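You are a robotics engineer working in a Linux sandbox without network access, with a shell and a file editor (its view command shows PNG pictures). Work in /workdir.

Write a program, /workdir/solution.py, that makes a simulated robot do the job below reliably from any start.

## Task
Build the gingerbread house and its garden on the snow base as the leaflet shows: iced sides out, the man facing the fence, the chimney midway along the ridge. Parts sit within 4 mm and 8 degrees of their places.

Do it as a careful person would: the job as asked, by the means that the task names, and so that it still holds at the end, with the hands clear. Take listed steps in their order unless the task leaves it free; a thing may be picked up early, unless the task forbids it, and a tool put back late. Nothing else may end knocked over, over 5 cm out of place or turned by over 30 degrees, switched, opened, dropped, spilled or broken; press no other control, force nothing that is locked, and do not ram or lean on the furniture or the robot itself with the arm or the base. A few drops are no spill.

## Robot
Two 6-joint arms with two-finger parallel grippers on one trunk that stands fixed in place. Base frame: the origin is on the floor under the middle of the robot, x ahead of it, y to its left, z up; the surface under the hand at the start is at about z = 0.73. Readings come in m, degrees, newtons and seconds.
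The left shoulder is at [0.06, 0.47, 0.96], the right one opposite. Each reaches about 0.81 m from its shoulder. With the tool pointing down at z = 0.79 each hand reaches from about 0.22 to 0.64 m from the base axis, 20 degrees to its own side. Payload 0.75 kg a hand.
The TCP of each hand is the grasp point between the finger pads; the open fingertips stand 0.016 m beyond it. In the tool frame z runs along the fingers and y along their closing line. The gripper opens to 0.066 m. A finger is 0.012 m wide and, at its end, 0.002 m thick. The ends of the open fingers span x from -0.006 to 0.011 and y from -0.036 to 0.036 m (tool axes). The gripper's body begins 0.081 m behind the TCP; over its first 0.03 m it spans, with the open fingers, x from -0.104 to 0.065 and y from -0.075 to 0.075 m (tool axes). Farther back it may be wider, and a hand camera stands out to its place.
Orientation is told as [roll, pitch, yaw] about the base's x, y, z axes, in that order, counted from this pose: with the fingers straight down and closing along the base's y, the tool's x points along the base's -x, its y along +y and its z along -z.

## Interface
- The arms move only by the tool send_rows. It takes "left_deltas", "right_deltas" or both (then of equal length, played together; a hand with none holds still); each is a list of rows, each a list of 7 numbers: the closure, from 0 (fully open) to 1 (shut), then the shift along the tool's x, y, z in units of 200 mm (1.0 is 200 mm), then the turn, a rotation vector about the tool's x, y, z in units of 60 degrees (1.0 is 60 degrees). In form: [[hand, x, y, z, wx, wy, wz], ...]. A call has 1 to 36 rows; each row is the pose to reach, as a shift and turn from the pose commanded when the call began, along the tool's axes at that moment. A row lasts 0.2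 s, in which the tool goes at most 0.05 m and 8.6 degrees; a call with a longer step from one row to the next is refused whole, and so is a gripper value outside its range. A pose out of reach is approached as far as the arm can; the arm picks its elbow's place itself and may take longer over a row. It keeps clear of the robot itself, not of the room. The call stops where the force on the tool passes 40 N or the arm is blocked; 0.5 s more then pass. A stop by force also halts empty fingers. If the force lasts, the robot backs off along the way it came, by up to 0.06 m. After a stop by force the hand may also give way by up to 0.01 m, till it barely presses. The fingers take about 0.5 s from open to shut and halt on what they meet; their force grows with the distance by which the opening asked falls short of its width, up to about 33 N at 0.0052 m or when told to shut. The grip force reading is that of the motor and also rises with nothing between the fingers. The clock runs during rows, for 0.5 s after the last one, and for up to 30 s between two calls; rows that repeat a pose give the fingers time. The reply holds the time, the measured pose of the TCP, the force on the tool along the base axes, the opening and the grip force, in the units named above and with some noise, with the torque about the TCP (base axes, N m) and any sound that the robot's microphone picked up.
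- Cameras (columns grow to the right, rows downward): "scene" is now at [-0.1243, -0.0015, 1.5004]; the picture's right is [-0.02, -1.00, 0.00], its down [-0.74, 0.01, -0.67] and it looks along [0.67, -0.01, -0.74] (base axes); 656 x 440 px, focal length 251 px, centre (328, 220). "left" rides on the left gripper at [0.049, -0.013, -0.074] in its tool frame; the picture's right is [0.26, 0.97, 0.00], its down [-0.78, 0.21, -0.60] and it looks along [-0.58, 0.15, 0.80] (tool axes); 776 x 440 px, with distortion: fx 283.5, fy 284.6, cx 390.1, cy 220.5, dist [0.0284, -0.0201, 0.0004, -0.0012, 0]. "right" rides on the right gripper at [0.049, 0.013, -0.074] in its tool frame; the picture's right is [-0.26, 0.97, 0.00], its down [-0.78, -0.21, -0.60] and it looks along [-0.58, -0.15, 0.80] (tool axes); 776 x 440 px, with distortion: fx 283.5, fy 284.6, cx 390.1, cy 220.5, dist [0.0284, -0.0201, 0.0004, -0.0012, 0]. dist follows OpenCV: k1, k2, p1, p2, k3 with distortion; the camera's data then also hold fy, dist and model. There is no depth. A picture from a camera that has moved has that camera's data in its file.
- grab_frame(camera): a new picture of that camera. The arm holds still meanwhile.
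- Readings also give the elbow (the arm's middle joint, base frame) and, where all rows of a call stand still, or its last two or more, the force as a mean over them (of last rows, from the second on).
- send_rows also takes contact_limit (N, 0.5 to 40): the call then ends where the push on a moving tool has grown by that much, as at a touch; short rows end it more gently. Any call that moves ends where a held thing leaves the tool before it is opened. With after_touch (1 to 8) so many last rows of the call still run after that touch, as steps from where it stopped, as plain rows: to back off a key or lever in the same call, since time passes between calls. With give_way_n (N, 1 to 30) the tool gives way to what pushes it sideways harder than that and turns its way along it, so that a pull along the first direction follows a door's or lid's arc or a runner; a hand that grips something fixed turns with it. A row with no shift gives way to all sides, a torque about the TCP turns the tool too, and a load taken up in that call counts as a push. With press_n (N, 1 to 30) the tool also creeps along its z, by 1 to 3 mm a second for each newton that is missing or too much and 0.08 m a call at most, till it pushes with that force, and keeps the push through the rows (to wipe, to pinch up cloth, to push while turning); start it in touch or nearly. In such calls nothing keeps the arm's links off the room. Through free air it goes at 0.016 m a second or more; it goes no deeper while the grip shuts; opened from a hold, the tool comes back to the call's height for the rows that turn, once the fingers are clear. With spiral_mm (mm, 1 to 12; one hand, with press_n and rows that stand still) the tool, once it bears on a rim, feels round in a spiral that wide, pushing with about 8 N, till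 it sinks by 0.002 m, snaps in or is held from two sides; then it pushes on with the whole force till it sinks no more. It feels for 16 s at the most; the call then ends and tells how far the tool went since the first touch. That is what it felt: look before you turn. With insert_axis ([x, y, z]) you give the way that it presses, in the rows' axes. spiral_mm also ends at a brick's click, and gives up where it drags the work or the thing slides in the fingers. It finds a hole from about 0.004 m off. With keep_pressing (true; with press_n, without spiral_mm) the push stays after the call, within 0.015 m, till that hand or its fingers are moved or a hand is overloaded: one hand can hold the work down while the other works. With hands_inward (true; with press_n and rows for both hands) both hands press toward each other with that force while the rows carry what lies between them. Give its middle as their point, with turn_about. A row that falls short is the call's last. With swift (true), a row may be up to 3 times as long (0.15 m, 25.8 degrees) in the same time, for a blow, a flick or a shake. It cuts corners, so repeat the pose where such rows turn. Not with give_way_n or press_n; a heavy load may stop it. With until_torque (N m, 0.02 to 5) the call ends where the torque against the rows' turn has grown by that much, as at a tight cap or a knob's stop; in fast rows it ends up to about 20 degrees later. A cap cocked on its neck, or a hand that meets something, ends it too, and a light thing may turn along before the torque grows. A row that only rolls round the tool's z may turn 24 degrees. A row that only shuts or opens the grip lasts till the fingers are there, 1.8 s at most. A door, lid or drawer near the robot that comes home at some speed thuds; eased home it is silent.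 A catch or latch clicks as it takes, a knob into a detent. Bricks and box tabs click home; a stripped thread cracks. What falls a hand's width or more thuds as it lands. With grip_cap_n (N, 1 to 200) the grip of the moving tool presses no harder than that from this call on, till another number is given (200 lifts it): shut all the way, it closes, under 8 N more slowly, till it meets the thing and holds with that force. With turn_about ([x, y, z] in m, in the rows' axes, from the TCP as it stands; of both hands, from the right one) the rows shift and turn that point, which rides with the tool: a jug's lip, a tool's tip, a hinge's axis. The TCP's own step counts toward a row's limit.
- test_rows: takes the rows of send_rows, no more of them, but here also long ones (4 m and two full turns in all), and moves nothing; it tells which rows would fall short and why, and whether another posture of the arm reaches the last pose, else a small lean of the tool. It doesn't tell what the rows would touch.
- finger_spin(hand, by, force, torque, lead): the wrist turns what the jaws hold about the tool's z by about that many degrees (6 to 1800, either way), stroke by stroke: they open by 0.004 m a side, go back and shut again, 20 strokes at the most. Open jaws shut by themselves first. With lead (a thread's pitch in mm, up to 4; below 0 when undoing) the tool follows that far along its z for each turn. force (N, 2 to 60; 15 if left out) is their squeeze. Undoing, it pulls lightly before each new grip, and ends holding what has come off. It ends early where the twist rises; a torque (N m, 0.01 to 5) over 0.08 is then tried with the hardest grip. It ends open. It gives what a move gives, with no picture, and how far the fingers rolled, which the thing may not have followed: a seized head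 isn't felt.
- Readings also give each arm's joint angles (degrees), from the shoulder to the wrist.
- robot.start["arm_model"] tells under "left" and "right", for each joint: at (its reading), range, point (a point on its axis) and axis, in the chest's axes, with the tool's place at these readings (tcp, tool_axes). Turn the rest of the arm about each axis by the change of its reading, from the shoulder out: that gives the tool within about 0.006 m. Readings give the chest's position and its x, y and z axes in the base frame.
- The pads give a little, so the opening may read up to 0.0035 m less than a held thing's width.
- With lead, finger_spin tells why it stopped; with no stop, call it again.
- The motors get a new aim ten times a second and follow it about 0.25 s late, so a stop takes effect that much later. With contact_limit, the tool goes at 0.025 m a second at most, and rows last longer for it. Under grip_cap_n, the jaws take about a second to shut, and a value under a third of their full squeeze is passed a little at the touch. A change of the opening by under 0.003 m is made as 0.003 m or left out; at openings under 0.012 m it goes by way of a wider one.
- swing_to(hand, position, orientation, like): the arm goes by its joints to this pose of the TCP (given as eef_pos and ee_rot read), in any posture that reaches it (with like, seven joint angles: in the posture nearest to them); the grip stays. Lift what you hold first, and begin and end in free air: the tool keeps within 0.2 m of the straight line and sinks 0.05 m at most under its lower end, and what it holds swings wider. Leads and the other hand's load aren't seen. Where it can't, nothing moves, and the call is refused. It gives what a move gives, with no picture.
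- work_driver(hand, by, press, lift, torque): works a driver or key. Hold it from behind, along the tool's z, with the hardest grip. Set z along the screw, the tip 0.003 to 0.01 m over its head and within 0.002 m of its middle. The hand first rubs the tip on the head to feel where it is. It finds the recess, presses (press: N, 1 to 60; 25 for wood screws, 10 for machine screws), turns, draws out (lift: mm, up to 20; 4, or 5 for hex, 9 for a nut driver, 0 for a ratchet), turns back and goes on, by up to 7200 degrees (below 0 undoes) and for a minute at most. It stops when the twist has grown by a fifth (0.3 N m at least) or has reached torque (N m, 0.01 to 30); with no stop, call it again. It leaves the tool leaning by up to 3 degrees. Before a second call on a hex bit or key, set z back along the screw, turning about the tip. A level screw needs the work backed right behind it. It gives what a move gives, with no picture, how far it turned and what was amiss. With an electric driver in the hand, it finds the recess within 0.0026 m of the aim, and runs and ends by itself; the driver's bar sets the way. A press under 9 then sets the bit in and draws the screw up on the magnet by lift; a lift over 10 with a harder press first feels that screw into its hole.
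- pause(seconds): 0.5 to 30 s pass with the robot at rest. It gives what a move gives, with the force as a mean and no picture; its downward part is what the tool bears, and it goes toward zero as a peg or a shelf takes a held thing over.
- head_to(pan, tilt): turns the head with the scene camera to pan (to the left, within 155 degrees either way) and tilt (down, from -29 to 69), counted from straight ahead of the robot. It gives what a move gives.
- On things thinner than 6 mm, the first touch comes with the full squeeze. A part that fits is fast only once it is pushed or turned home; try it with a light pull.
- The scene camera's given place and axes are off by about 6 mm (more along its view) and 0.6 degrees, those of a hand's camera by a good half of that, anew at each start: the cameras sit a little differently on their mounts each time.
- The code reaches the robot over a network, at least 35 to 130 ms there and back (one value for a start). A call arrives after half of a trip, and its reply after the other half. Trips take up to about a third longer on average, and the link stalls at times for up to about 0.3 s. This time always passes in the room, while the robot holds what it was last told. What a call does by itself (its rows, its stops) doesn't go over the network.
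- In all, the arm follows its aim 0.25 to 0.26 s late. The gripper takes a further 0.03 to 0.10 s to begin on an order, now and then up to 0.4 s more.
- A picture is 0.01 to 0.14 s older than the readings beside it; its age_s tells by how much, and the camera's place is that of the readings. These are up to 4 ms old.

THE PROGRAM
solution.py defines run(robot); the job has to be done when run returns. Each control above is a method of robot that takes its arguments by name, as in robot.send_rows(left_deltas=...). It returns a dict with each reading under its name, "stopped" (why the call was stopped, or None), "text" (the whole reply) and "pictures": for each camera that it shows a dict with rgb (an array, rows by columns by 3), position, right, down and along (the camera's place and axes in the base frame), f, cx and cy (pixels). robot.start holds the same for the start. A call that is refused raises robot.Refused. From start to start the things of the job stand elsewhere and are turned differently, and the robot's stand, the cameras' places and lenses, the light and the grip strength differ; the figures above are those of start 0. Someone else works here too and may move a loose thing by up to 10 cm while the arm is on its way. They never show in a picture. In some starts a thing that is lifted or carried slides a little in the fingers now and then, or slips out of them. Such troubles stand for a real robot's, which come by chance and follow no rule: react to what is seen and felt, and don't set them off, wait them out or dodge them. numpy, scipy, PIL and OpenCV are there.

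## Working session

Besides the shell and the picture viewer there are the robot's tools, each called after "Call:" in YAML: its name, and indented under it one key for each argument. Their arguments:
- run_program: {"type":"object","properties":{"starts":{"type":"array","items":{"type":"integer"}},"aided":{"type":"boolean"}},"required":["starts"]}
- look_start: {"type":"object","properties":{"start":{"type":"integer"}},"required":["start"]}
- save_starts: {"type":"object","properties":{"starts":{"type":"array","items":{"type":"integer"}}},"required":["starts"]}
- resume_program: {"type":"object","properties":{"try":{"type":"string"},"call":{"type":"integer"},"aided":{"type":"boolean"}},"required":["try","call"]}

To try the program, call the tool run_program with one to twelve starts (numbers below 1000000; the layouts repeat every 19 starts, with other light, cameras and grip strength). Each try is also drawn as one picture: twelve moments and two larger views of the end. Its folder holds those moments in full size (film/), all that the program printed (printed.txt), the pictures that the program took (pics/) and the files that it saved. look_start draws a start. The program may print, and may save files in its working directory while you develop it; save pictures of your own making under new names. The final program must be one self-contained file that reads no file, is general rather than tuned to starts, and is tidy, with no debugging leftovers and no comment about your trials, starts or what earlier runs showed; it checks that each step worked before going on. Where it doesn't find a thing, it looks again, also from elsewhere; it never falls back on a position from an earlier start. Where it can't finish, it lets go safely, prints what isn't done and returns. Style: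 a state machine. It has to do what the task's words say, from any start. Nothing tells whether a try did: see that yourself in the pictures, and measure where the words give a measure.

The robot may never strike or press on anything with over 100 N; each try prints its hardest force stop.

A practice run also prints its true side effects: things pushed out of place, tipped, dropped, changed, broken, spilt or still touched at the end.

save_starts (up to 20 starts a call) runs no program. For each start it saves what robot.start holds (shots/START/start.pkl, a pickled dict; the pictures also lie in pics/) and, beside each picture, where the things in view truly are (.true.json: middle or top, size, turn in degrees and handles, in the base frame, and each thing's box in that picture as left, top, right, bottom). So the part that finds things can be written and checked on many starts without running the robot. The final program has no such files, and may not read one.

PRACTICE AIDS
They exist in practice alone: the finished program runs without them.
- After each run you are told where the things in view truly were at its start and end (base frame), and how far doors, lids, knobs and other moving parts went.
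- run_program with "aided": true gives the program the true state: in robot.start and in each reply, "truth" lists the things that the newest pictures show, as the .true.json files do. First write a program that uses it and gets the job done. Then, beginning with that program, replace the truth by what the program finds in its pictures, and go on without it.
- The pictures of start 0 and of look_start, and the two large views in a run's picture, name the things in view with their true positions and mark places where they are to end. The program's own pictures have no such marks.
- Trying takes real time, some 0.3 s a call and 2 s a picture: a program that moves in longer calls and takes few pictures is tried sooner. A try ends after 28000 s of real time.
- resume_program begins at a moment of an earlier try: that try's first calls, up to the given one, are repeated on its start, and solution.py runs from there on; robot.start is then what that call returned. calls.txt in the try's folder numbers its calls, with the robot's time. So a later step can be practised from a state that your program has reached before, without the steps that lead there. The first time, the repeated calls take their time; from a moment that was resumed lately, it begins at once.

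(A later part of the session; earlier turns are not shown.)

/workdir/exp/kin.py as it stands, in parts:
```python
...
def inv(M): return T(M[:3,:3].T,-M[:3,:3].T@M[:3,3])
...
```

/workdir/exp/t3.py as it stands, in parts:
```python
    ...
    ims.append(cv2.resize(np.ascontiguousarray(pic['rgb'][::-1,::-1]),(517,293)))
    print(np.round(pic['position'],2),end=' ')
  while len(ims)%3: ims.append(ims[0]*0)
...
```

View /workdir/tmp/m1.png

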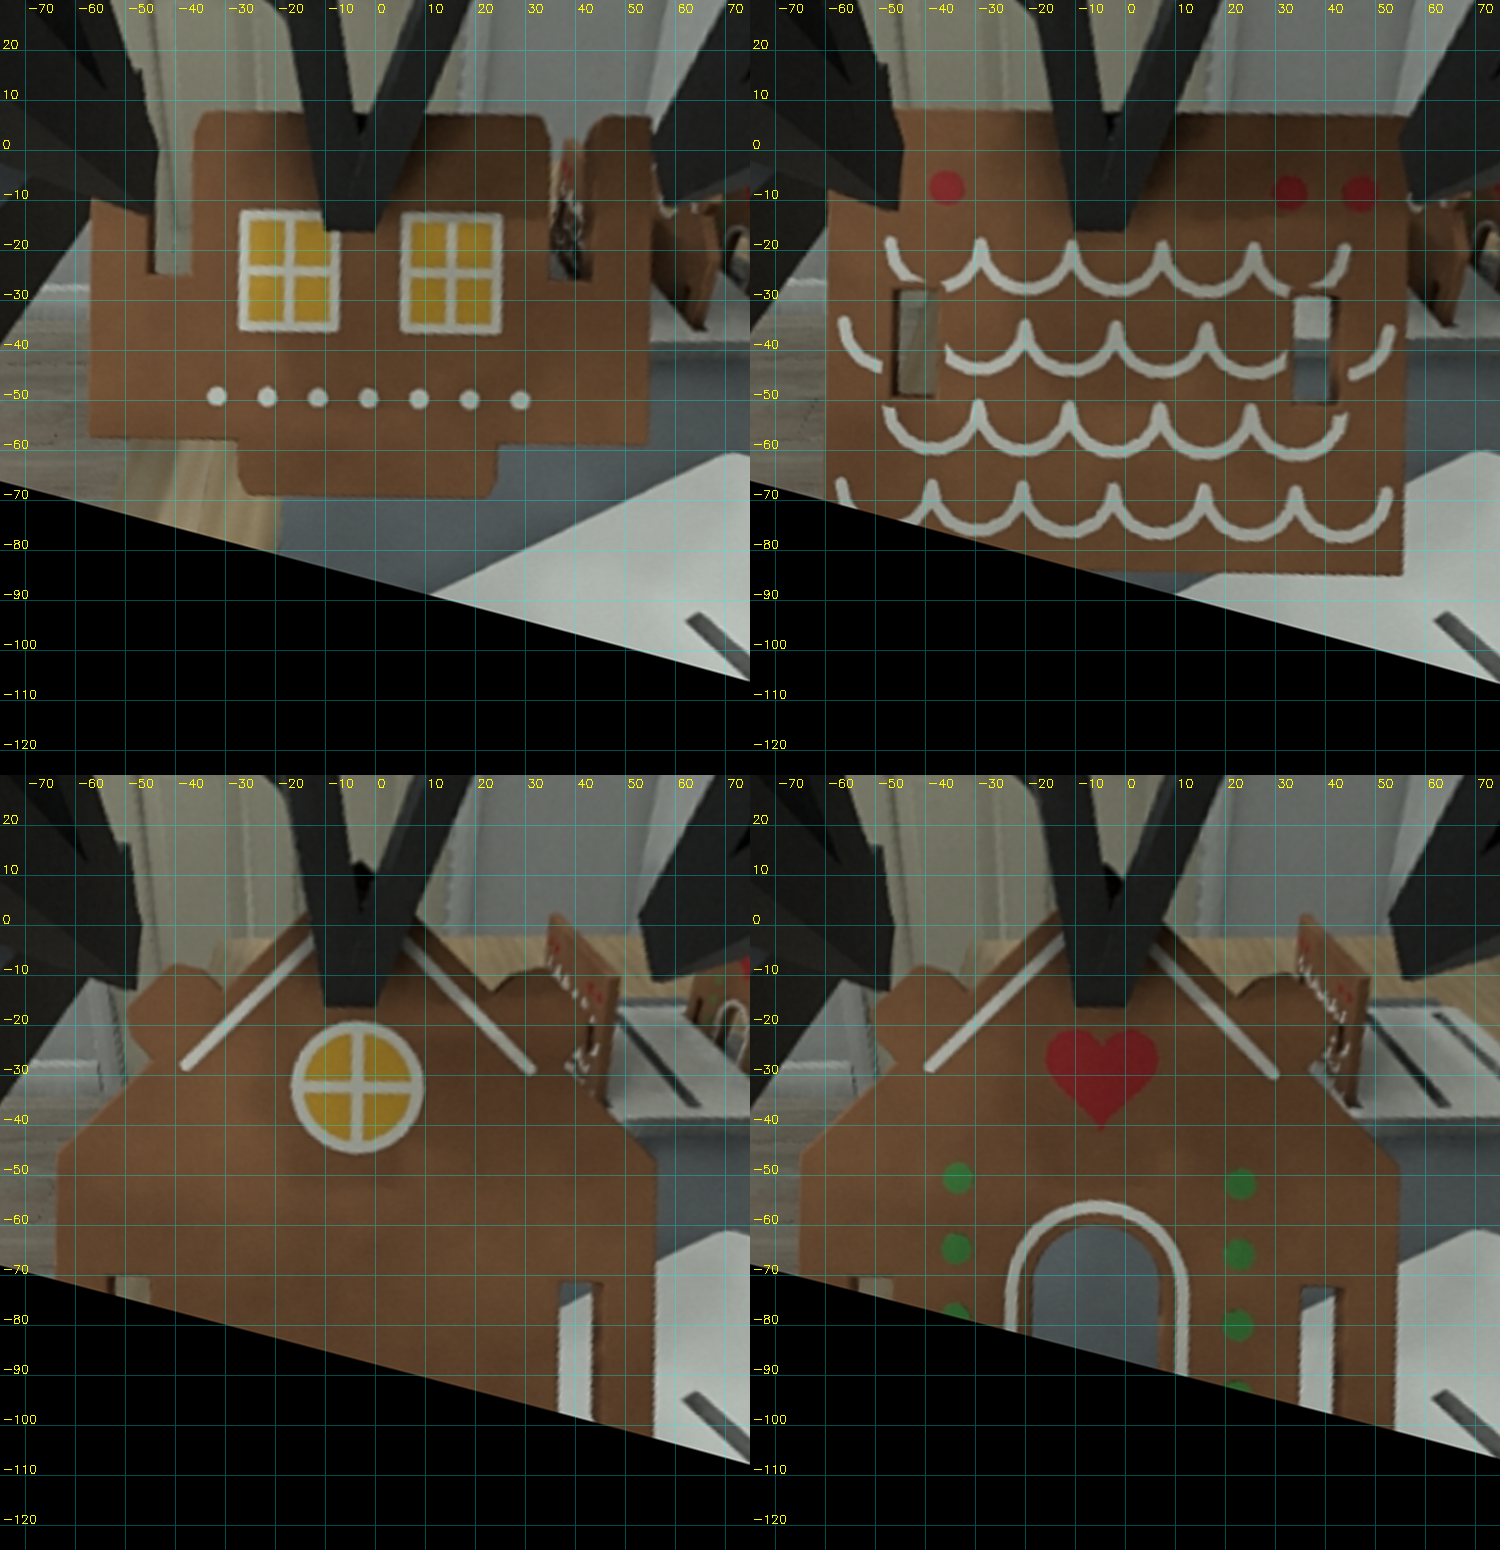

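View /workdir/tmp/m2.png

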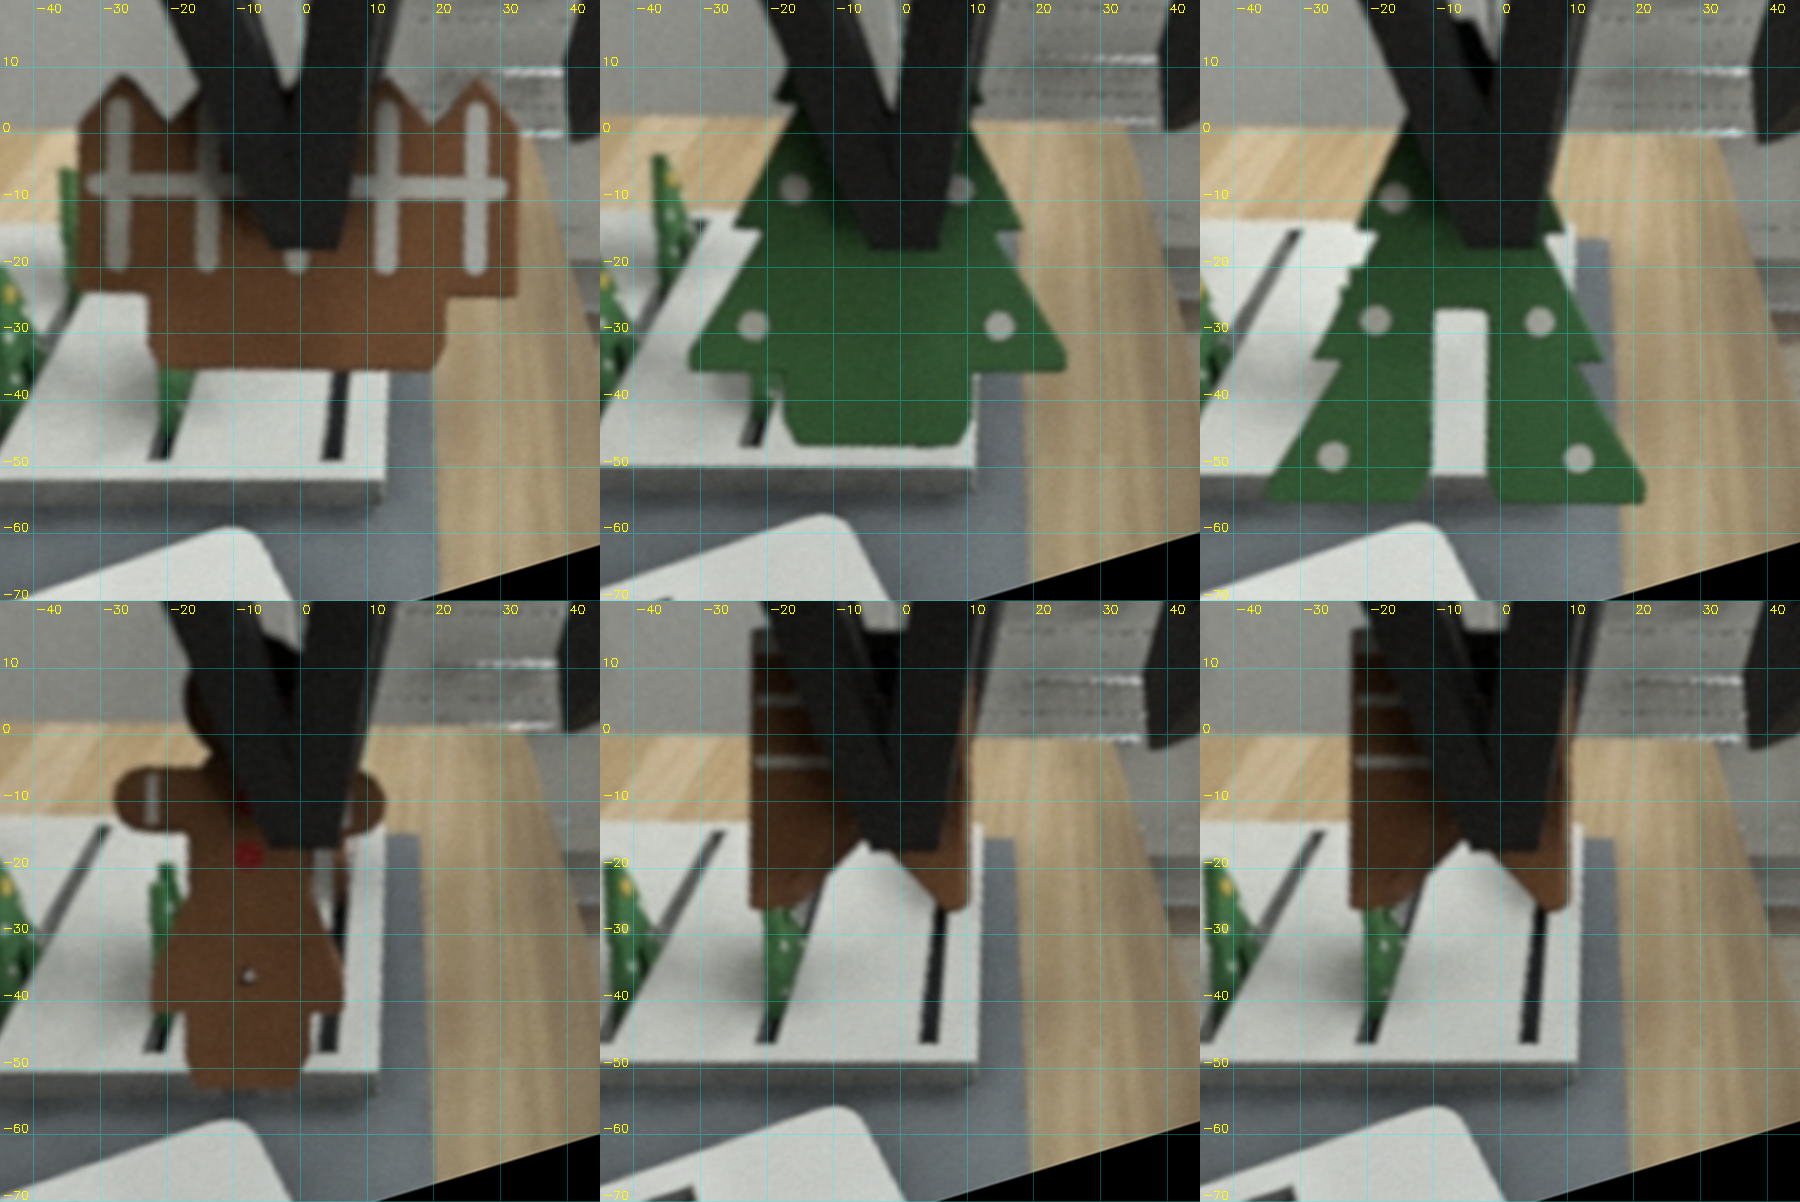

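```bash
mkdir -p /workdir/src && cd /workdir/src && cat > a_geometry.py <<'E'
"""Builds the gingerbread house and its garden on the snow base.

Lengths are in millimetres and poses are 4x4 matrices. A twist is a shift followed by a
rotation vector, in the axes of the frame that it moves.
"""
import cv2
import numpy as np
from scipy.spatial import ConvexHull
from scipy.spatial.transform import Rotation

# ---------------------------------------------------------------- geometry

X, Y, Z = np.eye(3)
HANDS = ("left", "right")


def pose(rotation=np.eye(3), position=(0, 0, 0)):
    m = np.eye(4)
    m[:3, :3], m[:3, 3] = rotation, position
    return m


def shift(x=0.0, y=0.0, z=0.0):
    return pose(position=(x, y, z))


def spin(vector):
    return cv2.Rodrigues(np.array(vector, float))[0]


def turn(axis, degrees):
    return pose(spin(np.radians(degrees) * np.asarray(axis, float)))


def turn_about(point, axis, degrees):
    return shift(*point) @ turn(axis, degrees) @ shift(*-np.asarray(point, float))


def inverse(m):
    return pose(m[:3, :3].T, -m[:3, :3].T @ m[:3, 3])


def carry(m, points):
    return np.asarray(points, float) @ m[:3, :3].T + m[:3, 3]


def from_twist(twist):
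    return pose(spin(twist[3:]), twist[:3])


def to_twist(m):
    return np.r_[m[:3, 3], Rotation.from_matrix(m[:3, :3]).as_rotvec()]


def adjoint(m):
    out = np.kron(np.eye(2), m[:3, :3])
    out[:3, 3:] = np.cross(m[:3, 3], m[:3, :3].T).T
    return out


def blend(a, b, share):
    return a @ from_twist(share * to_twist(inverse(a) @ b))


def gap(a, b):
    """Distance and angle (degrees) between two poses."""
    twist = to_twist(inverse(a) @ b)
    return np.linalg.norm(twist[:3]), np.degrees(np.linalg.norm(twist[3:]))


def heading(m):
    return np.degrees(np.arctan2(m[1, 0], m[0, 0]))


def wrap(degrees):
    return (degrees + 180) % 360 - 180


def unit(vectors):
    return vectors / np.maximum(np.linalg.norm(vectors, axis=-1, keepdims=True), 1e-9)


def spread(shifts, turns):
    """Covariance of a twist from standard deviations in millimetres and degrees."""
    return np.diag(np.r_[np.broadcast_to(shifts, 3), np.radians(np.broadcast_to(turns, 3))] ** 2)


# ---------------------------------------------------------------- the arms' kinematics

SHOULDER = {"left": np.array([60.0, 470, 960]), "right": np.array([60.0, -470, 960])}
JOINT_SIGNS = {"left": np.array([-1, 1, 1, -1, 1, -1]), "right": np.ones(6)}
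UPPER_ARM, FOREARM, WRIST_TO_TCP = np.array([59.55, 0, 300]), 300.0, 199.7
JOINT_LOW = np.radians([-120, -100, 22, -165, 14, -170])
JOINT_HIGH = np.radians([120, 68, 165, 165, 122, 170])
FINGERS_DOWN = np.diag([-1.0, 1, -1])
FULL_OPENING = 66.0


def chain(hand, q):
    """The tool's pose, and a point on and the direction of each joint's axis."""
    frames = [spin(Z * q[0])]
    for axis, angle in zip((Y, Y, Z, Y, Z), q[1:]):
        frames.append(frames[-1] @ spin(axis * angle))
    elbow = SHOULDER[hand] + frames[1] @ UPPER_ARM
    wrist = elbow + frames[2][:, 2] * FOREARM
    points = np.array([SHOULDER[hand]] * 2 + [elbow] + [wrist] * 3)
    axes = np.array([frame[:, k] for frame, k in zip(frames, (2, 1, 1, 2, 1, 2))])
    return pose(frames[5], wrist + frames[5][:, 2] * WRIST_TO_TCP), points, axes


def forward(hand, q):
    return chain(hand, q)[0]


def joint_twists(hand, q):
    """The twist of the tool, in the room's axes, for a unit turn of each joint."""
    _, points, axes = chain(hand, q)
    return np.r_[np.cross(points, axes).T, axes.T]


def backward(hand, tool):
    """The joint angles for a pose of the tool, or None beyond the arm's length."""
    wrist = tool[:3, 3] - tool[:3, 2] * WRIST_TO_TCP - SHOULDER[hand]
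    upper, kink = np.linalg.norm(UPPER_ARM), np.arctan2(UPPER_ARM[0], UPPER_ARM[2])
    cosine = (wrist @ wrist - upper ** 2 - FOREARM ** 2) / (2 * upper * FOREARM)
    if abs(cosine) > 1:
        return None
    bend, waist = np.arccos(cosine), np.arctan2(wrist[1], wrist[0])
    lift = (np.arctan2(np.hypot(*wrist[:2]), wrist[2]) - kink
            - np.arctan2(FOREARM * np.sin(bend), upper + FOREARM * cosine))
    rest = (spin(Z * waist) @ spin(Y * (lift + bend + kink))).T @ tool[:3, :3]
    return np.array([waist, lift, bend + kink, np.arctan2(rest[1, 2], rest[0, 2]),
                     np.arccos(np.clip(rest[2, 2], -1, 1)), np.arctan2(rest[2, 1], -rest[2, 0])])


def joint_margin(q):
    """Degrees left to the nearest end of a joint's working range."""
    return -np.inf if q is None else np.degrees(min((q - JOINT_LOW).min(), (JOINT_HIGH - q).min()))


def camera_mount(hand):
    s = 1 if hand == "left" else -1
    axes = [[0.256 * s, -0.776, -0.5764], [0.9667, 0.2056 * s, 0.1527 * s], [0, -0.5963, 0.8028]]
    return pose(Rotation.from_matrix(axes).as_matrix(), (48.5, -12.8 * s, -73.9))


E
cat > b_shapes.py <<'E'
# ---------------------------------------------------------------- shapes

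WOOD, MAT, WHITE, SHADE, SLOT, BROWN, GREEN, RED, PINK, YELLOW, BLACK = range(11)
PALETTE = np.array([(145, 120, 85), (85, 92, 100), (165, 165, 162), (115, 115, 113), (60, 58, 58),
                    (115, 68, 42), (48, 92, 46), (130, 25, 32), (150, 105, 122), (170, 130, 35),
                    (28, 28, 28)], np.float32)


def rectangle(x, y, width, height):
    return np.array([(-1, -1), (1, -1), (1, 1), (-1, 1)]) * (width / 2, height / 2) + (x, y)


def arc(x, y, radius, first, last, count=9):
    angles = np.radians(np.linspace(first, last, count))
    return np.c_[np.cos(angles), np.sin(angles)] * radius + (x, y)


def disc(x, y, radius, count=16):
    return arc(x, y, radius, 0, 360, count + 1)[:-1]


def stroke(line, width):
    line = np.array(line, float)
    side = unit(np.gradient(line, axis=0)) @ [[0, 1], [-1, 0]] * width / 2
    return np.r_[line + side, (line - side)[::-1]]


def mirrored(*pieces):
    """An outline from its right half, given from the bottom to the top."""
    half = np.vstack(pieces)
    return np.r_[half, (half * (-1, 1))[half[:, 0] > 0][::-1]]


def along_ring(ring, step):
    """Evenly spaced points and tangents along a closed outline."""
    points, tangents = [], []
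    for a, b in zip(ring, np.roll(ring, -1, axis=0)):
        count = max(1, round(np.linalg.norm(b - a) / step))
        points += [a + (b - a) * (k + 0.5) / count for k in range(count)]
        tangents += [(b - a) / count] * count
    return np.array(points), np.array(tangents)


def lifted(points, height):
    return np.c_[points, np.full(len(points), height)]


class Slab:
    """An outline with holes, extruded along z, with coloured marks on its upper face."""

    def __init__(self, outline, low, high, colour, holes=(), marks=(), both_faces=False,
                 flank=None, step=2.0):
        rings = [np.array(ring, float) for ring in (outline, *holes)]
        self.low, self.high, self.grain = low, high, step / 8
        self.corners = np.vstack(rings)
        self.sides = np.vstack([np.roll(ring, -1, axis=0) - ring for ring in rings])
        self.flanks = np.full(len(self.corners), colour if flank is None else SLOT)
        self.flanks[:len(rings[0])] = colour if flank is None else flank
        self.box = np.array([[*self.corners.min(0), low], [*self.corners.max(0), high]])
        blank = np.full(self.cell(self.box[1, :2])[::-1] + 3, -1, np.int16)
        voids = [(-1, hole) for hole in holes]
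        self.upper = self.painted(blank, [(colour, outline), *marks, *voids])
        self.lower = self.upper if both_faces else self.painted(blank, [(colour, outline), *voids])
        self.lines = []
        for ring in rings:
            self.add_line(ring, step, (low, high), False)
        for _, ring in marks:
            self.add_line(np.array(ring, float), step, (low, high)[not both_faces:], True)
        before = np.vstack([ring - np.roll(ring, 1, axis=0) for ring in rings])
        self.joints = np.stack([before, self.sides])
        self.levels = np.linspace(low, high, 2 * max(2, round((high - low) / step)) + 1)[1::2]

    def cell(self, points):
        return np.rint((points - self.box[0, :2]) / self.grain).astype(int) + 1

    def painted(self, blank, shapes):
        paint = blank.copy()
        for colour, ring in shapes:
            cells = (np.array(ring) - self.box[0, :2]) / self.grain + 1
            cv2.fillPoly(paint, [np.rint(cells * 16).astype(np.int32)], int(colour), shift=4)
        return paint

    def add_line(self, ring, step, heights, is_mark):
        points, tangents = along_ring(ring, step)
        self.lines += [(lifted(points, h), lifted(tangents, 0), is_mark) for h in heights]

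    def edges(self, eye):
        """Points and tangents of the edges that may show from the eye."""
        found = []
        for points, tangents, is_mark in self.lines:
            steep = np.abs(unit(eye - points)[:, 2]) > (0.3 if is_mark else -1)
            found.append((points[steep], tangents[steep]))
        sight = self.corners - eye[:2]
        facing = self.joints[..., 0] * sight[:, 1] - self.joints[..., 1] * sight[:, 0]
        rims = self.corners[facing[0] * facing[1] < 0]
        rise = np.tile(Z * (self.high - self.low) / len(self.levels), (len(rims), 1))
        found += [(lifted(rims, level), rise) for level in self.levels]
        return [np.vstack(column) for column in zip(*found)]

    def colour_at(self, paint, points):
        cells = np.clip(self.cell(points), 0, np.array(paint.shape[::-1]) - 1)
        return paint[cells[:, 1], cells[:, 0]]

    def hit(self, eye, rays):
        """How far along each ray the slab is met (or infinity), and its colour there."""
        depth, colour = np.full(len(rays), np.inf), np.zeros(len(rays), int)
        ends = (self.box - eye)[:, None] / np.where(np.abs(rays) < 1e-9, 1e-9, rays)
        enter, leave = ends.min(0), ends.max(0)
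        near = np.flatnonzero((enter.max(1) <= leave.min(1)) & (leave.min(1) > 0))
        if len(near):
            flat, first, last = rays[near, :2], enter[near, 2], leave[near, 2]
            face = self.colour_at(self.upper if eye[2] > self.low else self.lower,
                                  eye[:2] + flat * np.clip(first, -1e5, 1e5)[:, None])
            on_face = (face >= 0) & (first > 0)
            offset, sides = self.corners - eye[:2], self.sides
            slant = flat[:, :1] * sides[:, 1] - flat[:, 1:] * sides[:, 0] + 1e-12
            reach = (offset[:, 0] * sides[:, 1] - offset[:, 1] * sides[:, 0]) / slant
            share = (offset[:, 0] * flat[:, 1:] - offset[:, 1] * flat[:, :1]) / slant
            reach[(share < 0) | (share > 1) | (reach < np.maximum(first, 0)[:, None])
                  | (reach > last[:, None])] = np.inf
            depth[near] = np.where(on_face, first, reach.min(1))
            colour[near] = np.where(on_face, face, self.flanks[reach.argmin(1)])
        return depth, colour

    def cloud(self, step):
        """Points that cover the surface."""
        grid = np.mgrid[self.box[0, 0]:self.box[1, 0]:step, self.box[0, 1]:self.box[1, 1]:step]
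        grid = grid.reshape(2, -1).T
        rim = np.vstack([a + side * share for a, side in zip(self.corners, self.sides)
                         for share in np.arange(0, 1, step / np.linalg.norm(side))])
        inner = grid[self.colour_at(self.lower, grid) >= 0]
        levels = np.linspace(self.low, self.high, int((self.high - self.low) / step / 1.5) + 2)
        return np.vstack([lifted(inner, self.low), lifted(inner, self.high)]
                         + [lifted(rim, level) for level in levels])


class Ball:
    def __init__(self, radius, colour):
        self.radius, self.colour = radius, colour
        self.box = np.array([[-radius] * 3, [radius] * 3])

    def edges(self, eye):
        toward, sine = unit(eye), self.radius / np.linalg.norm(eye)
        axes = np.linalg.svd(toward[None])[2][1:]
        points, tangents = along_ring(disc(0, 0, self.radius * np.sqrt(1 - sine ** 2), 48), 9)
        return points @ axes + toward * self.radius * sine, tangents @ axes

    def hit(self, eye, rays):
        square = (rays ** 2).sum(1)
        middle = -(rays @ eye) / square
        half = middle ** 2 - (eye @ eye - self.radius ** 2) / square
        depth = np.where((half > 0) & (middle > 0), middle - np.sqrt(np.abs(half)), np.inf)
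        return depth, np.full(len(rays), self.colour)

    def cloud(self, step):
        grid = np.mgrid[-2:3, -2:3, -2:3].reshape(3, -1).T
        return unit(grid[np.abs(grid).max(1) == 2]) * self.radius


class Hull:
    """A convex piece of the gripper."""

    def __init__(self, corners):
        self.corners = np.array(corners, float)
        self.planes = np.unique(ConvexHull(self.corners).equations.round(5), axis=0)

    def hit(self, eye, rays):
        slope = rays @ self.planes[:, :3].T + 1e-12
        reach = -(self.planes[:, :3] @ eye + self.planes[:, 3]) / slope
        enter = np.where(slope < 0, reach, -np.inf).max(1)
        leave = np.where(slope > 0, reach, np.inf).min(1)
        return np.where((enter < leave) & (enter > 0), enter, np.inf), np.full(len(rays), BLACK)

    def distance(self, points):
        return (points @ self.planes[:, :3].T + self.planes[:, 3]).max(1)


def section(z, xs, ys):
    return [(x, y, z) for x in xs for y in ys]


def block(xs, ys, zs):
    return Hull(section(zs[0], xs, ys) + section(zs[1], xs, ys))


def finger(side):
    cuts = [section(z, xs, side * np.array(ys)) for z, xs, ys in (
        (16, (-1.5, 8.9), (0.1, 0.9)), (-25, (-15.5, 16.6), (3.5, 19.6)),
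        (-42, (-27, 29), (4.9, 27)), (-58, (-27, 29), (6, 27)), (-80, (-20, 20), (8, 27)))]
    return [Hull(cuts[0] + cuts[1]), Hull(sum(cuts[1:], []))]


class FingerTips:
    """The sharp edges of both fingers' ends, by which a hand's camera is calibrated."""

    def __init__(self, opening):
        points, tangents = [], []
        for s in (-1, 1):
            near = np.array([8.86, s * (opening / 2 + 0.2), 16])
            far = np.array([-1.51, s * (opening / 2 + 0.07), 16])
            for start, way, shares in ((near, (0.187, s * 0.469, -1), np.arange(3, 25, 1.0)),
                                       (far, (-0.334, s * 0.085, -1), np.arange(2, 36, 1.0)),
                                       (near, (far - near) / 10, np.arange(2, 8.1, 1.0))):
                points += [start + share * np.array(way) for share in shares]
                tangents += [way] * len(shares)
        self.found = np.array(points), np.array(tangents, float)

    def edges(self, eye):
        return self.found


FINGERS = {side: finger(side) for side in (-1, 1)}
PALM = [block((-22, 20), (-77, 77), (-105, -70)), block((-38, 30), (-30, 30), (-140, -80)),
        block((20, 68), (-36, 36), (-105, -68)), block((-120, -38), (-25, 25), (-142, -88)),
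        block((-36, 36), (-36, 36), (-235, -140))]

# A plate's x runs across it, its y up and its z out of the iced face.


def plate(outline, colour=BROWN, **details):
    return [Slab(outline, -3, 3, colour, **details)]


def tab(half):
    return [(half - 2, -11), (half, -7), (half, 0)]


def wall_shape():
    outline = mirrored(tab(26), [(56, 0), (56, 66), (46.2, 66), (44.2, 62), (44.2, 33), (35.8, 33),
                                 (35.8, 62), (33.8, 66)])
    marks = [(WHITE, disc(x, 8.7, 2, 8)) for x in range(-30, 31, 10)]
    for x in (-16, 16):
        marks.append((WHITE, rectangle(x, 34, 20, 24)))
        marks += [(YELLOW, rectangle(x + a, 34 + b, 7, 9)) for a in (-4.5, 4.5) for b in (-5.5, 5.5)]
    return plate(outline, marks=marks)


def gable_shape(front):
    down, out = np.array([1, -1]) / np.sqrt(2), np.array([1, 1]) / np.sqrt(2)
    peg = [(0, 118) + a * down + b * out
           for a, b in ((57, 0), (57, 6), (55, 10), (39, 10), (37, 6), (37, 0))]
    door = [arc(0, 31, 14, 90, 0, 7), [(14, 0)]] if front else []
    outline = mirrored(*door, [(38.8, 0), (40.8, 4), (40.8, 33), (49.2, 33), (49.2, 4), (51.2, 0),
                               (60, 0), (60, 58)], peg, [(0, 118)])
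    marks = [(WHITE, stroke([(s * 35.5, 75), (0, 110)], 2.6)) for s in (-1, 1)]
    if front:
        marks.append((WHITE, stroke(np.vstack([(17.3, 3), arc(0, 31, 17.3, 0, 180, 13), (-17.3, 3)]), 2.4)))
        marks.append((RED, mirrored([(0, 64.3), (3, 68)], arc(5.5, 78, 5.6, -40, 140, 7), [(0, 79.5)])))
        marks += [(GREEN, disc(x, y, 3.2, 8)) for x in (-28, 28) for y in (11, 25, 39, 53)]
    else:
        marks += [(WHITE, disc(0, 72, 13, 24)), (YELLOW, disc(0, 72, 11, 24)),
                  (WHITE, rectangle(0, 72, 24, 2.2)), (WHITE, rectangle(0, 72, 2.2, 24))]
    return plate(outline, marks=marks)


def roof_shape():
    holes = [rectangle(x, 45, 8.4, 21.6) for x in (-40, 40)]
    marks = [(RED, disc(x, 76, 3.5, 10)) for x in (-48, -34, 34, 48)]
    for row in range(4):
        marks += [(WHITE, stroke(arc(x, 66 - 16 * row, 9, 180, 360), 2))
                  for x in (range(-45, 46, 18) if row % 2 else range(-36, 37, 18))]
    return plate(rectangle(0, 46, 116, 92), holes=holes, marks=marks)


def tree_shape(forked):
    tiers = [(28, 0), (28, 3), (17.5, 21), (21.5, 21), (11.5, 40), (15, 40)]
    marks = [(WHITE, disc(s * x, y, 2.2, 8)) for s in (-1, 1) for x, y in ((18, 7), (12, 27), (9, 45))]
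    if forked:
        outline = mirrored(tab(14), tiers, [(8, 55), (6, 55), (4.2, 51), (4.2, 28)])
    else:
        outline = mirrored([(4.2, 28.5), (4.2, 4), (6.2, 0)], tiers, [(0, 72)])
        marks.append((YELLOW, disc(0, 58, 3, 10)))
    return plate(outline, GREEN, marks=marks, both_faces=True)


def man_shape():
    outline = mirrored(tab(9), [(14, 0), (14, 8), (9, 17), (9, 27)], arc(14.5, 32, 5, -90, 90, 5),
                       [(7, 37)], arc(0, 46.5, 9.5, -50, 90, 8) * (1, 1))
    marks = [(WHITE, rectangle(x, 32, 2, 8)) for x in (-14, 14)]
    marks += [(RED, disc(0, y, 2.2, 8)) for y in (24, 32)]
    return plate(outline.round(6), marks=marks)


def fence_shape():
    outline = mirrored(tab(22), [(32.5, 0)], [(32.5 - 6.5 * k, (26, 33)[k % 2]) for k in range(6)])
    marks = [(WHITE, rectangle(x, 16.2, 3.3, 25.5)) for x in range(-26, 27, 13)]
    return plate(outline, marks=marks + [(WHITE, rectangle(0, 16, 61, 3.3))])


def chimney_shape():
    return [Slab(mirrored([(0, 13), (13, 0), (16, 0), (16, 42)]), -12, 12, BROWN)]


def lollipop_shape():
    """Its origin is the middle of the ball and its stick runs along -z."""
    return [Ball(11, RED), Slab(disc(0, 0, 11.5, 32), -2, 2, WHITE), Slab(disc(0, 0, 2), -58, -10, WHITE)]


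def base_shape():
    outline = mirrored(arc(123, -97, 15, -90, 0, 6), arc(123, 97, 15, 0, 90, 6))
    holes, marks = [rectangle(-36, -52, 19.6, 8)], []
    for s in (-1, 1):
        holes += [rectangle(s * 45, 35, 8, 53.6), rectangle(s * 102, -40, 29.6, 8),
                  rectangle(s * 56, -95, 45.6, 8), disc(s * 108, 70, 2.7, 8)]
        marks += [(RED, disc(s * 108, 70, 8)), (WHITE, disc(s * 108, 70, 4))]
    marks += [(PINK, disc(2 * (-1) ** k, -22 - 19 * k, 7)) for k in range(5)]
    return [Slab(outline, -12, 0, WHITE, holes, marks, flank=SHADE, step=2.5),
            Slab(outline, -16, -12, RED, step=4)]


def rack_shape(length, width, slots):
    return [Slab(rectangle(0, 0, length, width), -14, 0, WHITE, slots, flank=SHADE, step=3)]


E
cat > c_vision.py <<'E'
# ---------------------------------------------------------------- vision

LOG_OFFSET = 12.0
TONE_MIX = np.array([[0.2, 0.3, 0.1], [1, -1, 0], [0, 0.7, -0.7]], np.float32)


def tone(rgb):
    """Brightness, redness and yellowness on a log scale: differences don't depend on the light."""
    return np.log(rgb + LOG_OFFSET) @ TONE_MIX.T


TONES = tone(PALETTE)


class View:
    """A picture with its lens."""

    def __init__(self, picture):
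        self.rgb = np.asarray(picture["rgb"], np.float32)
        self.size = np.array(self.rgb.shape[1::-1])
        self.focal = np.array([picture["f"], picture.get("fy", picture["f"])])
        self.centre = np.array([picture["cx"], picture["cy"]])
        self.lens = np.array(picture.get("dist", np.zeros(5)), float)
        axes = np.array([picture["right"], picture["down"], picture["along"]]).T
        self.stated = pose(Rotation.from_matrix(axes).as_matrix(), np.array(picture["position"]) * 1000)
        self.tones, self.slopes = tone(self.rgb), {}

    def pixels(self, points):
        x, y = np.moveaxis(points[..., :2] / np.maximum(points[..., 2:], 1e-3), -1, 0)
        k1, k2, p1, p2, k3 = self.lens
        r2 = np.minimum(x * x + y * y, 3.0)
        scale = 1 + r2 * (k1 + r2 * (k2 + r2 * k3))
        bent = (x * scale + 2 * p1 * x * y + p2 * (r2 + 2 * x * x),
                y * scale + 2 * p2 * x * y + p1 * (r2 + 2 * y * y))
        return np.stack(bent, -1) * self.focal + self.centre

    def rays(self, pixels):
        rays = lifted((pixels - self.centre) / self.focal, 1)
        for _ in range(4):
            rays[:, :2] += (pixels - self.pixels(rays)) / self.focal
        return rays

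    def inside(self, pixels, margin=5):
        return ((pixels > margin) & (pixels < self.size - 1 - margin)).all(-1)

    def sample(self, pixels):
        pixels = pixels.astype(np.float32)
        return cv2.remap(self.rgb, pixels[..., 0], pixels[..., 1], cv2.INTER_CUBIC,
                         borderMode=cv2.BORDER_REPLICATE).clip(0, 255)

    def slope(self, blur):
        """Gradients of the tones, scaled so that a step reads as its height."""
        if blur not in self.slopes:
            soft = cv2.GaussianBlur(self.tones, (0, 0), blur) * (np.hypot(blur, 1.0) * 2.5 / 8)
            both = np.dstack([cv2.Sobel(soft, cv2.CV_32F, *order) for order in ((1, 0), (0, 1))])
            both[[0, -1]] = both[:, [0, -1]] = 0
            self.slopes[blur] = both.reshape(-1, 6)
        return self.slopes[blur]


def cast(rays, solids):
    """Depth, colour and solid's index along each ray; solids are (pose in the camera, pieces)."""
    depth, colour, index = np.full(len(rays), np.inf), np.full(len(rays), WOOD), np.full(len(rays), -1)
    for k, (place, pieces) in enumerate(solids):
        eye, local = inverse(place)[:3, 3], rays @ place[:3, :3]
        for piece in pieces:
            reach, paint = piece.hit(eye, local)
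            nearer = reach < depth
            depth[nearer], colour[nearer], index[nearer] = reach[nearer], paint[nearer], k
    return depth, colour, index


class Outline:
    """The edges of one thing that a view should show, with the colours on either side."""

    def __init__(self, view, place, pieces, others, limit=450):
        self.view = view
        found = [piece.edges(inverse(place)[:3, 3]) for piece in pieces]
        self.points, self.tangents = (np.vstack(column) for column in zip(*found))
        seen = carry(place, self.points)
        pixels, _, length = self.project(place)
        self.keep((seen[:, 2] > 20) & (np.abs(seen[:, :2]).max(1) < 1.7 * seen[:, 2])
                  & view.inside(pixels) & (length > 0.15))
        stride = max(1, len(self.points) / limit / 2)
        self.keep(np.arange(0, len(self.points) - 0.5, stride).astype(int))
        pixels, normals, length = self.project(place)
        offsets = np.array([0, -0.9, 0.9, -2.6, 2.6])[:, None, None]
        solids = [(place, [p for p in pieces if hasattr(p, "hit")])] + others
        rays = view.rays((pixels + offsets * normals).reshape(-1, 2))
        depth, colour, index = (a.reshape(5, -1) for a in cast(rays, solids))
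        contrast = TONES[colour[2]] - TONES[colour[1]]
        own = np.where(index[1] == 0, 0, 1)
        shown = (depth[0] > carry(place, self.points)[:, 2] - 1.0) | (not solids[0][1])
        shown &= (np.linalg.norm(contrast, axis=1) > 0.15)
        if solids[0][1]:
            shown &= (index[1:3] == 0).any(0) & ~(colour[3:] == BLACK).any(0)
        plain = (colour[1] == colour[3]) & (colour[2] == colour[4])
        self.keep(shown)
        self.contrast, self.side = contrast[shown], own[shown]
        self.colour = colour[1 + own, np.arange(len(own))][shown]
        self.weight = (np.minimum(length * stride / 10, 1) * np.where(plain, 1, 0.35))[shown]

    def keep(self, chosen):
        self.points, self.tangents = self.points[chosen], self.tangents[chosen]

    def project(self, place):
        pixels = self.view.pixels(carry(place, self.points))
        along = (self.view.pixels(carry(place, self.points + self.tangents * 0.01)) - pixels) * 100
        return pixels, unit(along) @ [[0, 1], [-1, 0]], np.linalg.norm(along, axis=1)

    def motion(self, place):
        """How each point's pixel moves with a twist of the thing."""
        steps = np.diag([0.01] * 3 + [1e-4] * 3)
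        still = self.view.pixels(carry(place, self.points))
        return np.stack([(self.view.pixels(carry(place @ from_twist(step), self.points)) - still)
                         / step.sum() for step in steps], -1)

    def search(self, place, prior, rng, effort=1.0):
        """The twist within the prior that best lays the edges on the picture's, and its score."""
        few = np.linspace(0, len(self.points) - 1, min(len(self.points), 160)).astype(int)
        pixels, normals, _ = (a[few] for a in self.project(place))
        motion, contrast, weight = self.motion(place)[few], self.contrast[few], self.weight[few]
        wanted = contrast / np.maximum((contrast ** 2).sum(1, keepdims=True), 0.05)
        wanted = (normals[:, :, None] * wanted[:, None]).reshape(-1, 6).astype(np.float32)
        root, flat = np.linalg.cholesky(prior), motion.reshape(-1, 6)
        sway = np.linalg.svd(flat @ root, compute_uv=False) / np.sqrt(len(few))
        if sway[0] < 0.8:
            return np.zeros(6), 0.0
        extent = np.linalg.norm(pixels.std(0))
        blurs = [b for b in (5, 3, 1.8) if b < min(sway[0] / 2.5, extent / 7)] + [1, 1]
        count = int(np.clip(60 * np.prod(np.maximum(sway / blurs[0], 1)), 400, 12000) * effort)
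        guesses = np.r_[np.zeros((1, 6)), rng.normal(size=(count, 6)) * 1.2]
        stiffness = (flat @ root).T @ (flat @ root) / len(few)
        for k, blur in enumerate(blurs + [0.6]):
            if k:
                jitter = np.linalg.cholesky(np.linalg.inv(2 * np.eye(6) + stiffness * 2.5 / blur ** 2))
                guesses = np.r_[guesses, np.repeat(guesses, 20, 0)
                                + rng.normal(size=(20 * len(guesses), 6)) @ jitter.T]
            moved = (guesses @ (flat @ root).T).reshape(len(guesses), -1, 2) + pixels
            cells = np.clip(np.rint(moved), 0, self.view.size - 1).astype(np.int32)
            slopes = self.view.slope(max(blur, 1))[cells[..., 1] * self.view.size[0] + cells[..., 0]]
            score = np.einsum("gpc,pc->gp", slopes, wanted).clip(-0.3, 0.8) @ weight / weight.sum()
            score -= 0.004 * (guesses ** 2).sum(1)
            best = np.argsort(-score)[:max(8, int(48 * effort) >> k // 2)]
            guesses = guesses[best]
        return root @ guesses[0], score[best[0]]

    def measure(self, place, span):
        """How far along its normal each edge is seen, and whether it looks as it should."""
        pixels, normals, _ = self.project(place)
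        steps = np.arange(-span - 2, span + 2.01, 0.5)
        profile = self.view.sample(pixels[:, None] + steps[:, None] * normals[:, None])
        direction = unit(self.contrast)
        mix = direction @ TONE_MIX / (profile.mean(1) + LOG_OFFSET)
        level = np.einsum("psc,pc->ps", profile, mix)
        rise = (level[:, 4:] + level[:, 3:-1] - level[:, 1:-3] - level[:, :-4])[:, 1:-1]
        peaks = (rise[:, 1:-1] >= rise[:, :-2]) & (rise[:, 1:-1] > rise[:, 2:])
        favour = np.exp(-0.7 * (steps[4:-4] / span) ** 2)
        at, rows = (np.where(peaks, rise[:, 1:-1], 0) * favour).argmax(1), np.arange(len(pixels))
        before, top, after = (rise[rows, at + k] for k in range(3))
        offset = steps[at + 4] + 0.25 * (before - after) / np.minimum(before - 2 * top + after, -1e-6)
        sides = tone(np.stack([profile[rows, at + 1], profile[rows, at + 7]]))
        step = ((sides[1] - sides[0]) * direction).sum(1)
        tint = np.abs(sides[self.side, rows, 1] - TONES[self.colour, 1])
        good = (peaks[rows, at] & (step > np.clip(0.25 * np.linalg.norm(self.contrast, axis=1), 0.05, 0.2))
                & (tint < 0.3 + 0.5 * np.abs(TONES[self.colour, 1])) & self.view.inside(pixels, 2))
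        return offset, normals, good


class Match:
    """The pose of a thing in a camera's frame, fitted to the picture's edges."""

    def __init__(self, view, expected, prior, pieces, others, rng, effort=1.0):
        self.place, self.covariance, self.quality, self.support = expected, prior, 0.0, 0.0
        self.outline = Outline(view, expected, pieces, others)
        self.expected_support = self.outline.weight.sum()
        if len(self.outline.points) < 8:
            return
        self.place = expected @ from_twist(self.outline.search(expected, prior, rng, effort)[0])
        stiffness = np.linalg.inv(prior)
        for spans in ((3.5, 2.5), (2, 1.5)):
            outline = self.outline = Outline(view, self.place, pieces, others)
            if len(outline.points) < 8:
                return
            for span in spans:
                offset, normals, good = outline.measure(self.place, span)
                slope = np.einsum("pi,pij->pj", normals, outline.motion(self.place))
                away, step = to_twist(inverse(expected) @ self.place), np.zeros(6)
                for scale in np.array([1, 0.6, 0.4, 0.3, 0.3]) * span:
                    miss = offset - slope @ step
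                    weight = outline.weight * good / (1 + (miss / scale) ** 2) ** 2 / 0.3 ** 2
                    information = (slope.T * weight) @ slope + stiffness
                    step = np.linalg.solve(information, (slope.T * weight) @ offset - stiffness @ away)
                self.place = self.place @ from_twist(step)
        self.fitting = good & (np.abs(offset - slope @ step) < 0.9)
        self.covariance, self.support = np.linalg.inv(information), outline.weight @ self.fitting
        self.quality = self.support / outline.weight.sum()
        self.surprise = np.sqrt((away + step) @ stiffness @ (away + step))


E
cat > d_belief.py <<'E'
# ---------------------------------------------------------------- what is believed to be where

class Belief:
    """One Kalman filter over the errors of the arms, the cameras and all things' places."""

    def __init__(self):
        self.frames, self.covariance = [], np.zeros((0, 0))

    def enrol(self, frame):
        self.frames.append(frame)
        self.covariance = np.pad(self.covariance, (0, 6))
        return slice(len(self.covariance) - 6, len(self.covariance))

    def loosen(self, frame, noise, memory=1.0):
        self.covariance[frame.rows] *= memory
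        self.covariance[:, frame.rows] *= memory
        self.covariance[frame.rows, frame.rows] += noise

    def link(self, observer, frame):
        """How all errors twist a frame, in its own axes, as the observer sees it."""
        return adjoint(inverse(frame.world())) @ (frame.influence() - observer.influence())

    def doubt(self, observer, frame):
        link = self.link(observer, frame)
        return link @ self.covariance @ link.T + spread(0.1, 0.04)

    def absorb(self, observer, frame, place, prior, posterior):
        """Takes in that the frame's place was refined from the prior to the posterior."""
        gain = self.covariance @ self.link(observer, frame).T @ np.linalg.inv(prior)
        for _ in range(3):
            errors = gain @ to_twist(inverse(inverse(observer.world()) @ frame.world()) @ place)
            for other in self.frames:
                other.correct(errors[other.rows])
        self.covariance -= gain @ (prior - posterior) @ gain.T
        self.covariance = (self.covariance + self.covariance.T) / 2


class Frame:
    """A pose that rides on a parent frame (or on the room) and is known within some spread."""

    def __init__(self, belief, parent, local, doubt):
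        self.belief, self.rows = belief, belief.enrol(self)
        self.settle(parent, local, doubt)

    def settle(self, parent, local, doubt, pivot=np.eye(4)):
        self.parent, self.local = parent, local
        self.belief.loosen(self, adjoint(pivot) @ doubt @ adjoint(pivot).T, memory=0.0)

    def world(self):
        return self.local if self.parent is None else self.parent.world() @ self.local

    def twists(self):
        return adjoint(self.world())

    def influence(self):
        out = np.zeros((6, len(self.belief.covariance))) if self.parent is None else self.parent.influence()
        out[:, self.rows] = self.twists()
        return out

    def correct(self, error):
        self.local = self.local @ from_twist(error)


class Joints(Frame):
    """An arm's end, by its joint readings and their unknown offsets."""

    def __init__(self, belief, hand):
        super().__init__(belief, None, np.eye(4), np.diag(np.radians([1.2, 2, 2.2, 2, 2.2, 2]) ** 2))
        self.hand, self.read, self.offset = hand, np.zeros(6), np.zeros(6)

    def world(self):
        return forward(self.hand, self.read + self.offset)

    def twists(self):
        return joint_twists(self.hand, self.read + self.offset)

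    def correct(self, error):
        self.offset = self.offset + error


class Thing(Frame):
    def __init__(self, belief, name, pieces, parent, local, doubt):
        super().__init__(belief, parent, local, doubt)
        self.name, self.pieces, self.located = name, pieces, True
        self.cloud = np.vstack([piece.cloud(5.0) for piece in pieces])


E
cd /workdir && python3 - <<'E'
import pickle,numpy as np,glob
src=''.join(open(f).read() for f in sorted(glob.glob('src/[a-d]_*.py'))); exec(src)
import cv2
ims=[]
for i in range(19):
    s=pickle.load(open(f'shots/{i}/start.pkl','rb'))
    out=[]
    for h in HANDS:
        q=np.radians(np.delete(s[h+'_joint angles'],2))*JOINT_SIGNS[h]
        M=pose(Rotation.from_euler('xyz',s[h+'_ee_rot'],degrees=True).as_matrix()@FINGERS_DOWN,np.array(s[h+'_eef_pos'])*1e3)
        v=View(s['pictures'][h])
        out+=[np.round(gap(M,forward(h,q)),2),np.round(gap(M@camera_mount(h),v.stated),2),np.round(s[h+'_eef_pos'],2)]
    print(i,*out,s['head pan, tilt'],round(s['pictures']['scene']['f']))
    ims.append(cv2.resize(s['pictures']['scene']['rgb'],(394,264),interpolation=cv2.INTER_AREA))
ims.append(ims[0]*0)
cv2.imwrite('tmp/m.png',np.vstack([np.hstack(ims[k:k+4]) for k in range(0,20,4)])[:,:,::-1])
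print(s['pictures']['left']['position'],s['pictures']['left']['right'],s['left_ee_rot'],s['left_eef_pos'],s.keys())
E
```

```text
0 [0.49 0.08] [0.16 0.11] [0.32 0.15 1.03] [0.13 0.12] [0.31 0.15] [ 0.36 -0.21  1.04] [-1.1, 48.0] 251
1 [0.15 0.02] [0.24 0.05] [0.34 0.11 1.05] [0.55 0.16] [0.31 0.02] [ 0.32 -0.16  1.07] [4.2, 43.9] 320
2 [0.48 0.01] [0.37 0.15] [0.34 0.1  1.03] [0.6 0.1] [0.14 0.15] [ 0.39 -0.16  0.98] [15.8, 50.4] 264
3 [0.33 0.06] [0.26 0.15] [0.33 0.12 1.04] [0.56 0.12] [0.61 0.17] [ 0.33 -0.12  1.04] [-7.5, 50.0] 297
4 [0.4  0.12] [0.41 0.11] [0.27 0.1  1.06] [0.56 0.12] [0.26 0.09] [ 0.32 -0.14  1.06] [8.3, 42.4] 296
5 [0.23 0.12] [0.27 0.09] [0.33 0.13 0.99] [0.52 0.05] [0.43 0.09] [ 0.31 -0.17  1.06] [-1.2, 53.0] 295
6 [0.13 0.12] [0.25 0.08] [0.33 0.12 1.05] [0.28 0.13] [0.34 0.13] [ 0.33 -0.12  1.  ] [12.4, 53.3] 271
7 [0.48 0.05] [0.38 0.16] [0.33 0.12 1.05] [0.3  0.12] [0.3 0.1] [ 0.37 -0.18  0.98] [7.1, 50.0] 307
8 [0.25 0.05] [0.25 0.08] [0.34 0.1  0.99] [0.48 0.12] [0.62 0.04] [ 0.38 -0.18  0.98] [-0.3, 58.2] 317
9 [0.52 0.07] [0.12 0.09] [0.32 0.15 1.06] [0.34 0.05] [0.34 0.1 ] [ 0.28 -0.08  1.07] [-4.2, 53.4] 250
10 [0.38 0.1 ] [0.44 0.15] [0.33 0.12 1.04] [0.63 0.05] [0.26 0.09] [ 0.33 -0.12  1.  ] [1.1, 49.8] 260
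11 [0.73 0.17] [0.36 0.1 ] [0.36 0.2  0.99] [0.56 0.14] [0.41 0.03] [ 0.27 -0.09  1.06] [-6.9, 47.3] 281
12 [0.2  0.11] [0.29 0.06] [0.28 0.09 1.06] [0.54 0.16] [0.16 0.1 ] [ 0.31 -0.17  1.06] [-12.3, 57.5] 255
13 [0.11 0.15] [0.46 0.1 ] [0.32 0.14 1.04] [0.29 0.09] [0.27 0.13] [ 0.35 -0.22  1.01] [5.1, 57.0] 273
14 [0.81 0.15] [0.41 0.07] [0.32 0.15 1.07] [0.52 0.11] [0.11 0.12] [ 0.32 -0.73  1.05] [-8.6, 50.3] 299
15 [0.19 0.03] [0.28 0.13] [0.32 0.15 1.04] [0.37 0.13] [0.36 0.16] [ 0.32 -0.14  1.04] [7.5, 61.8] 323
16 [0.6  0.03] [0.23 0.1 ] [0.33 0.13 0.99] [0.27 0.11] [0.25 0.1 ] [ 0.37 -0.2   1.01] [10.6, 51.4] 257
17 [0.53 0.1 ] [0.18 0.12] [0.33 0.13 1.  ] [0.52 0.04] [0.42 0.07] [ 0.31 -0.17  1.06] [-9.3, 46.4] 290
18 [0.24 0.1 ] [0.04 0.09] [0.28 0.09 1.05] [0.28 0.08] [0.31 0.02] [ 0.31 -0.16  1.05] [-6.8, 46.0] 303
[0.2272 0.0743 1.1246] [-0.2528  0.9674  0.0155] [0.9, 0.4, -0.2] [0.2752, 0.0881, 1.0506] dict_keys(['stopped', 'text', 't', 'left_eef_pos', 'left_ee_rot', 'left_contact_force', 'left_ft_torque', 'left_opening', 'left_gripper_force', 'left_joint angles', 'left_elbow', 'right_eef_pos', 'right_ee_rot', 'right_contact_force', 'right_ft_torque', 'right_opening', 'right_gripper_force', 'right_joint angles', 'right_elbow', 'chest position', 'chest axes', 'head pan, tilt', 'pictures', 'arm_model'])
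```

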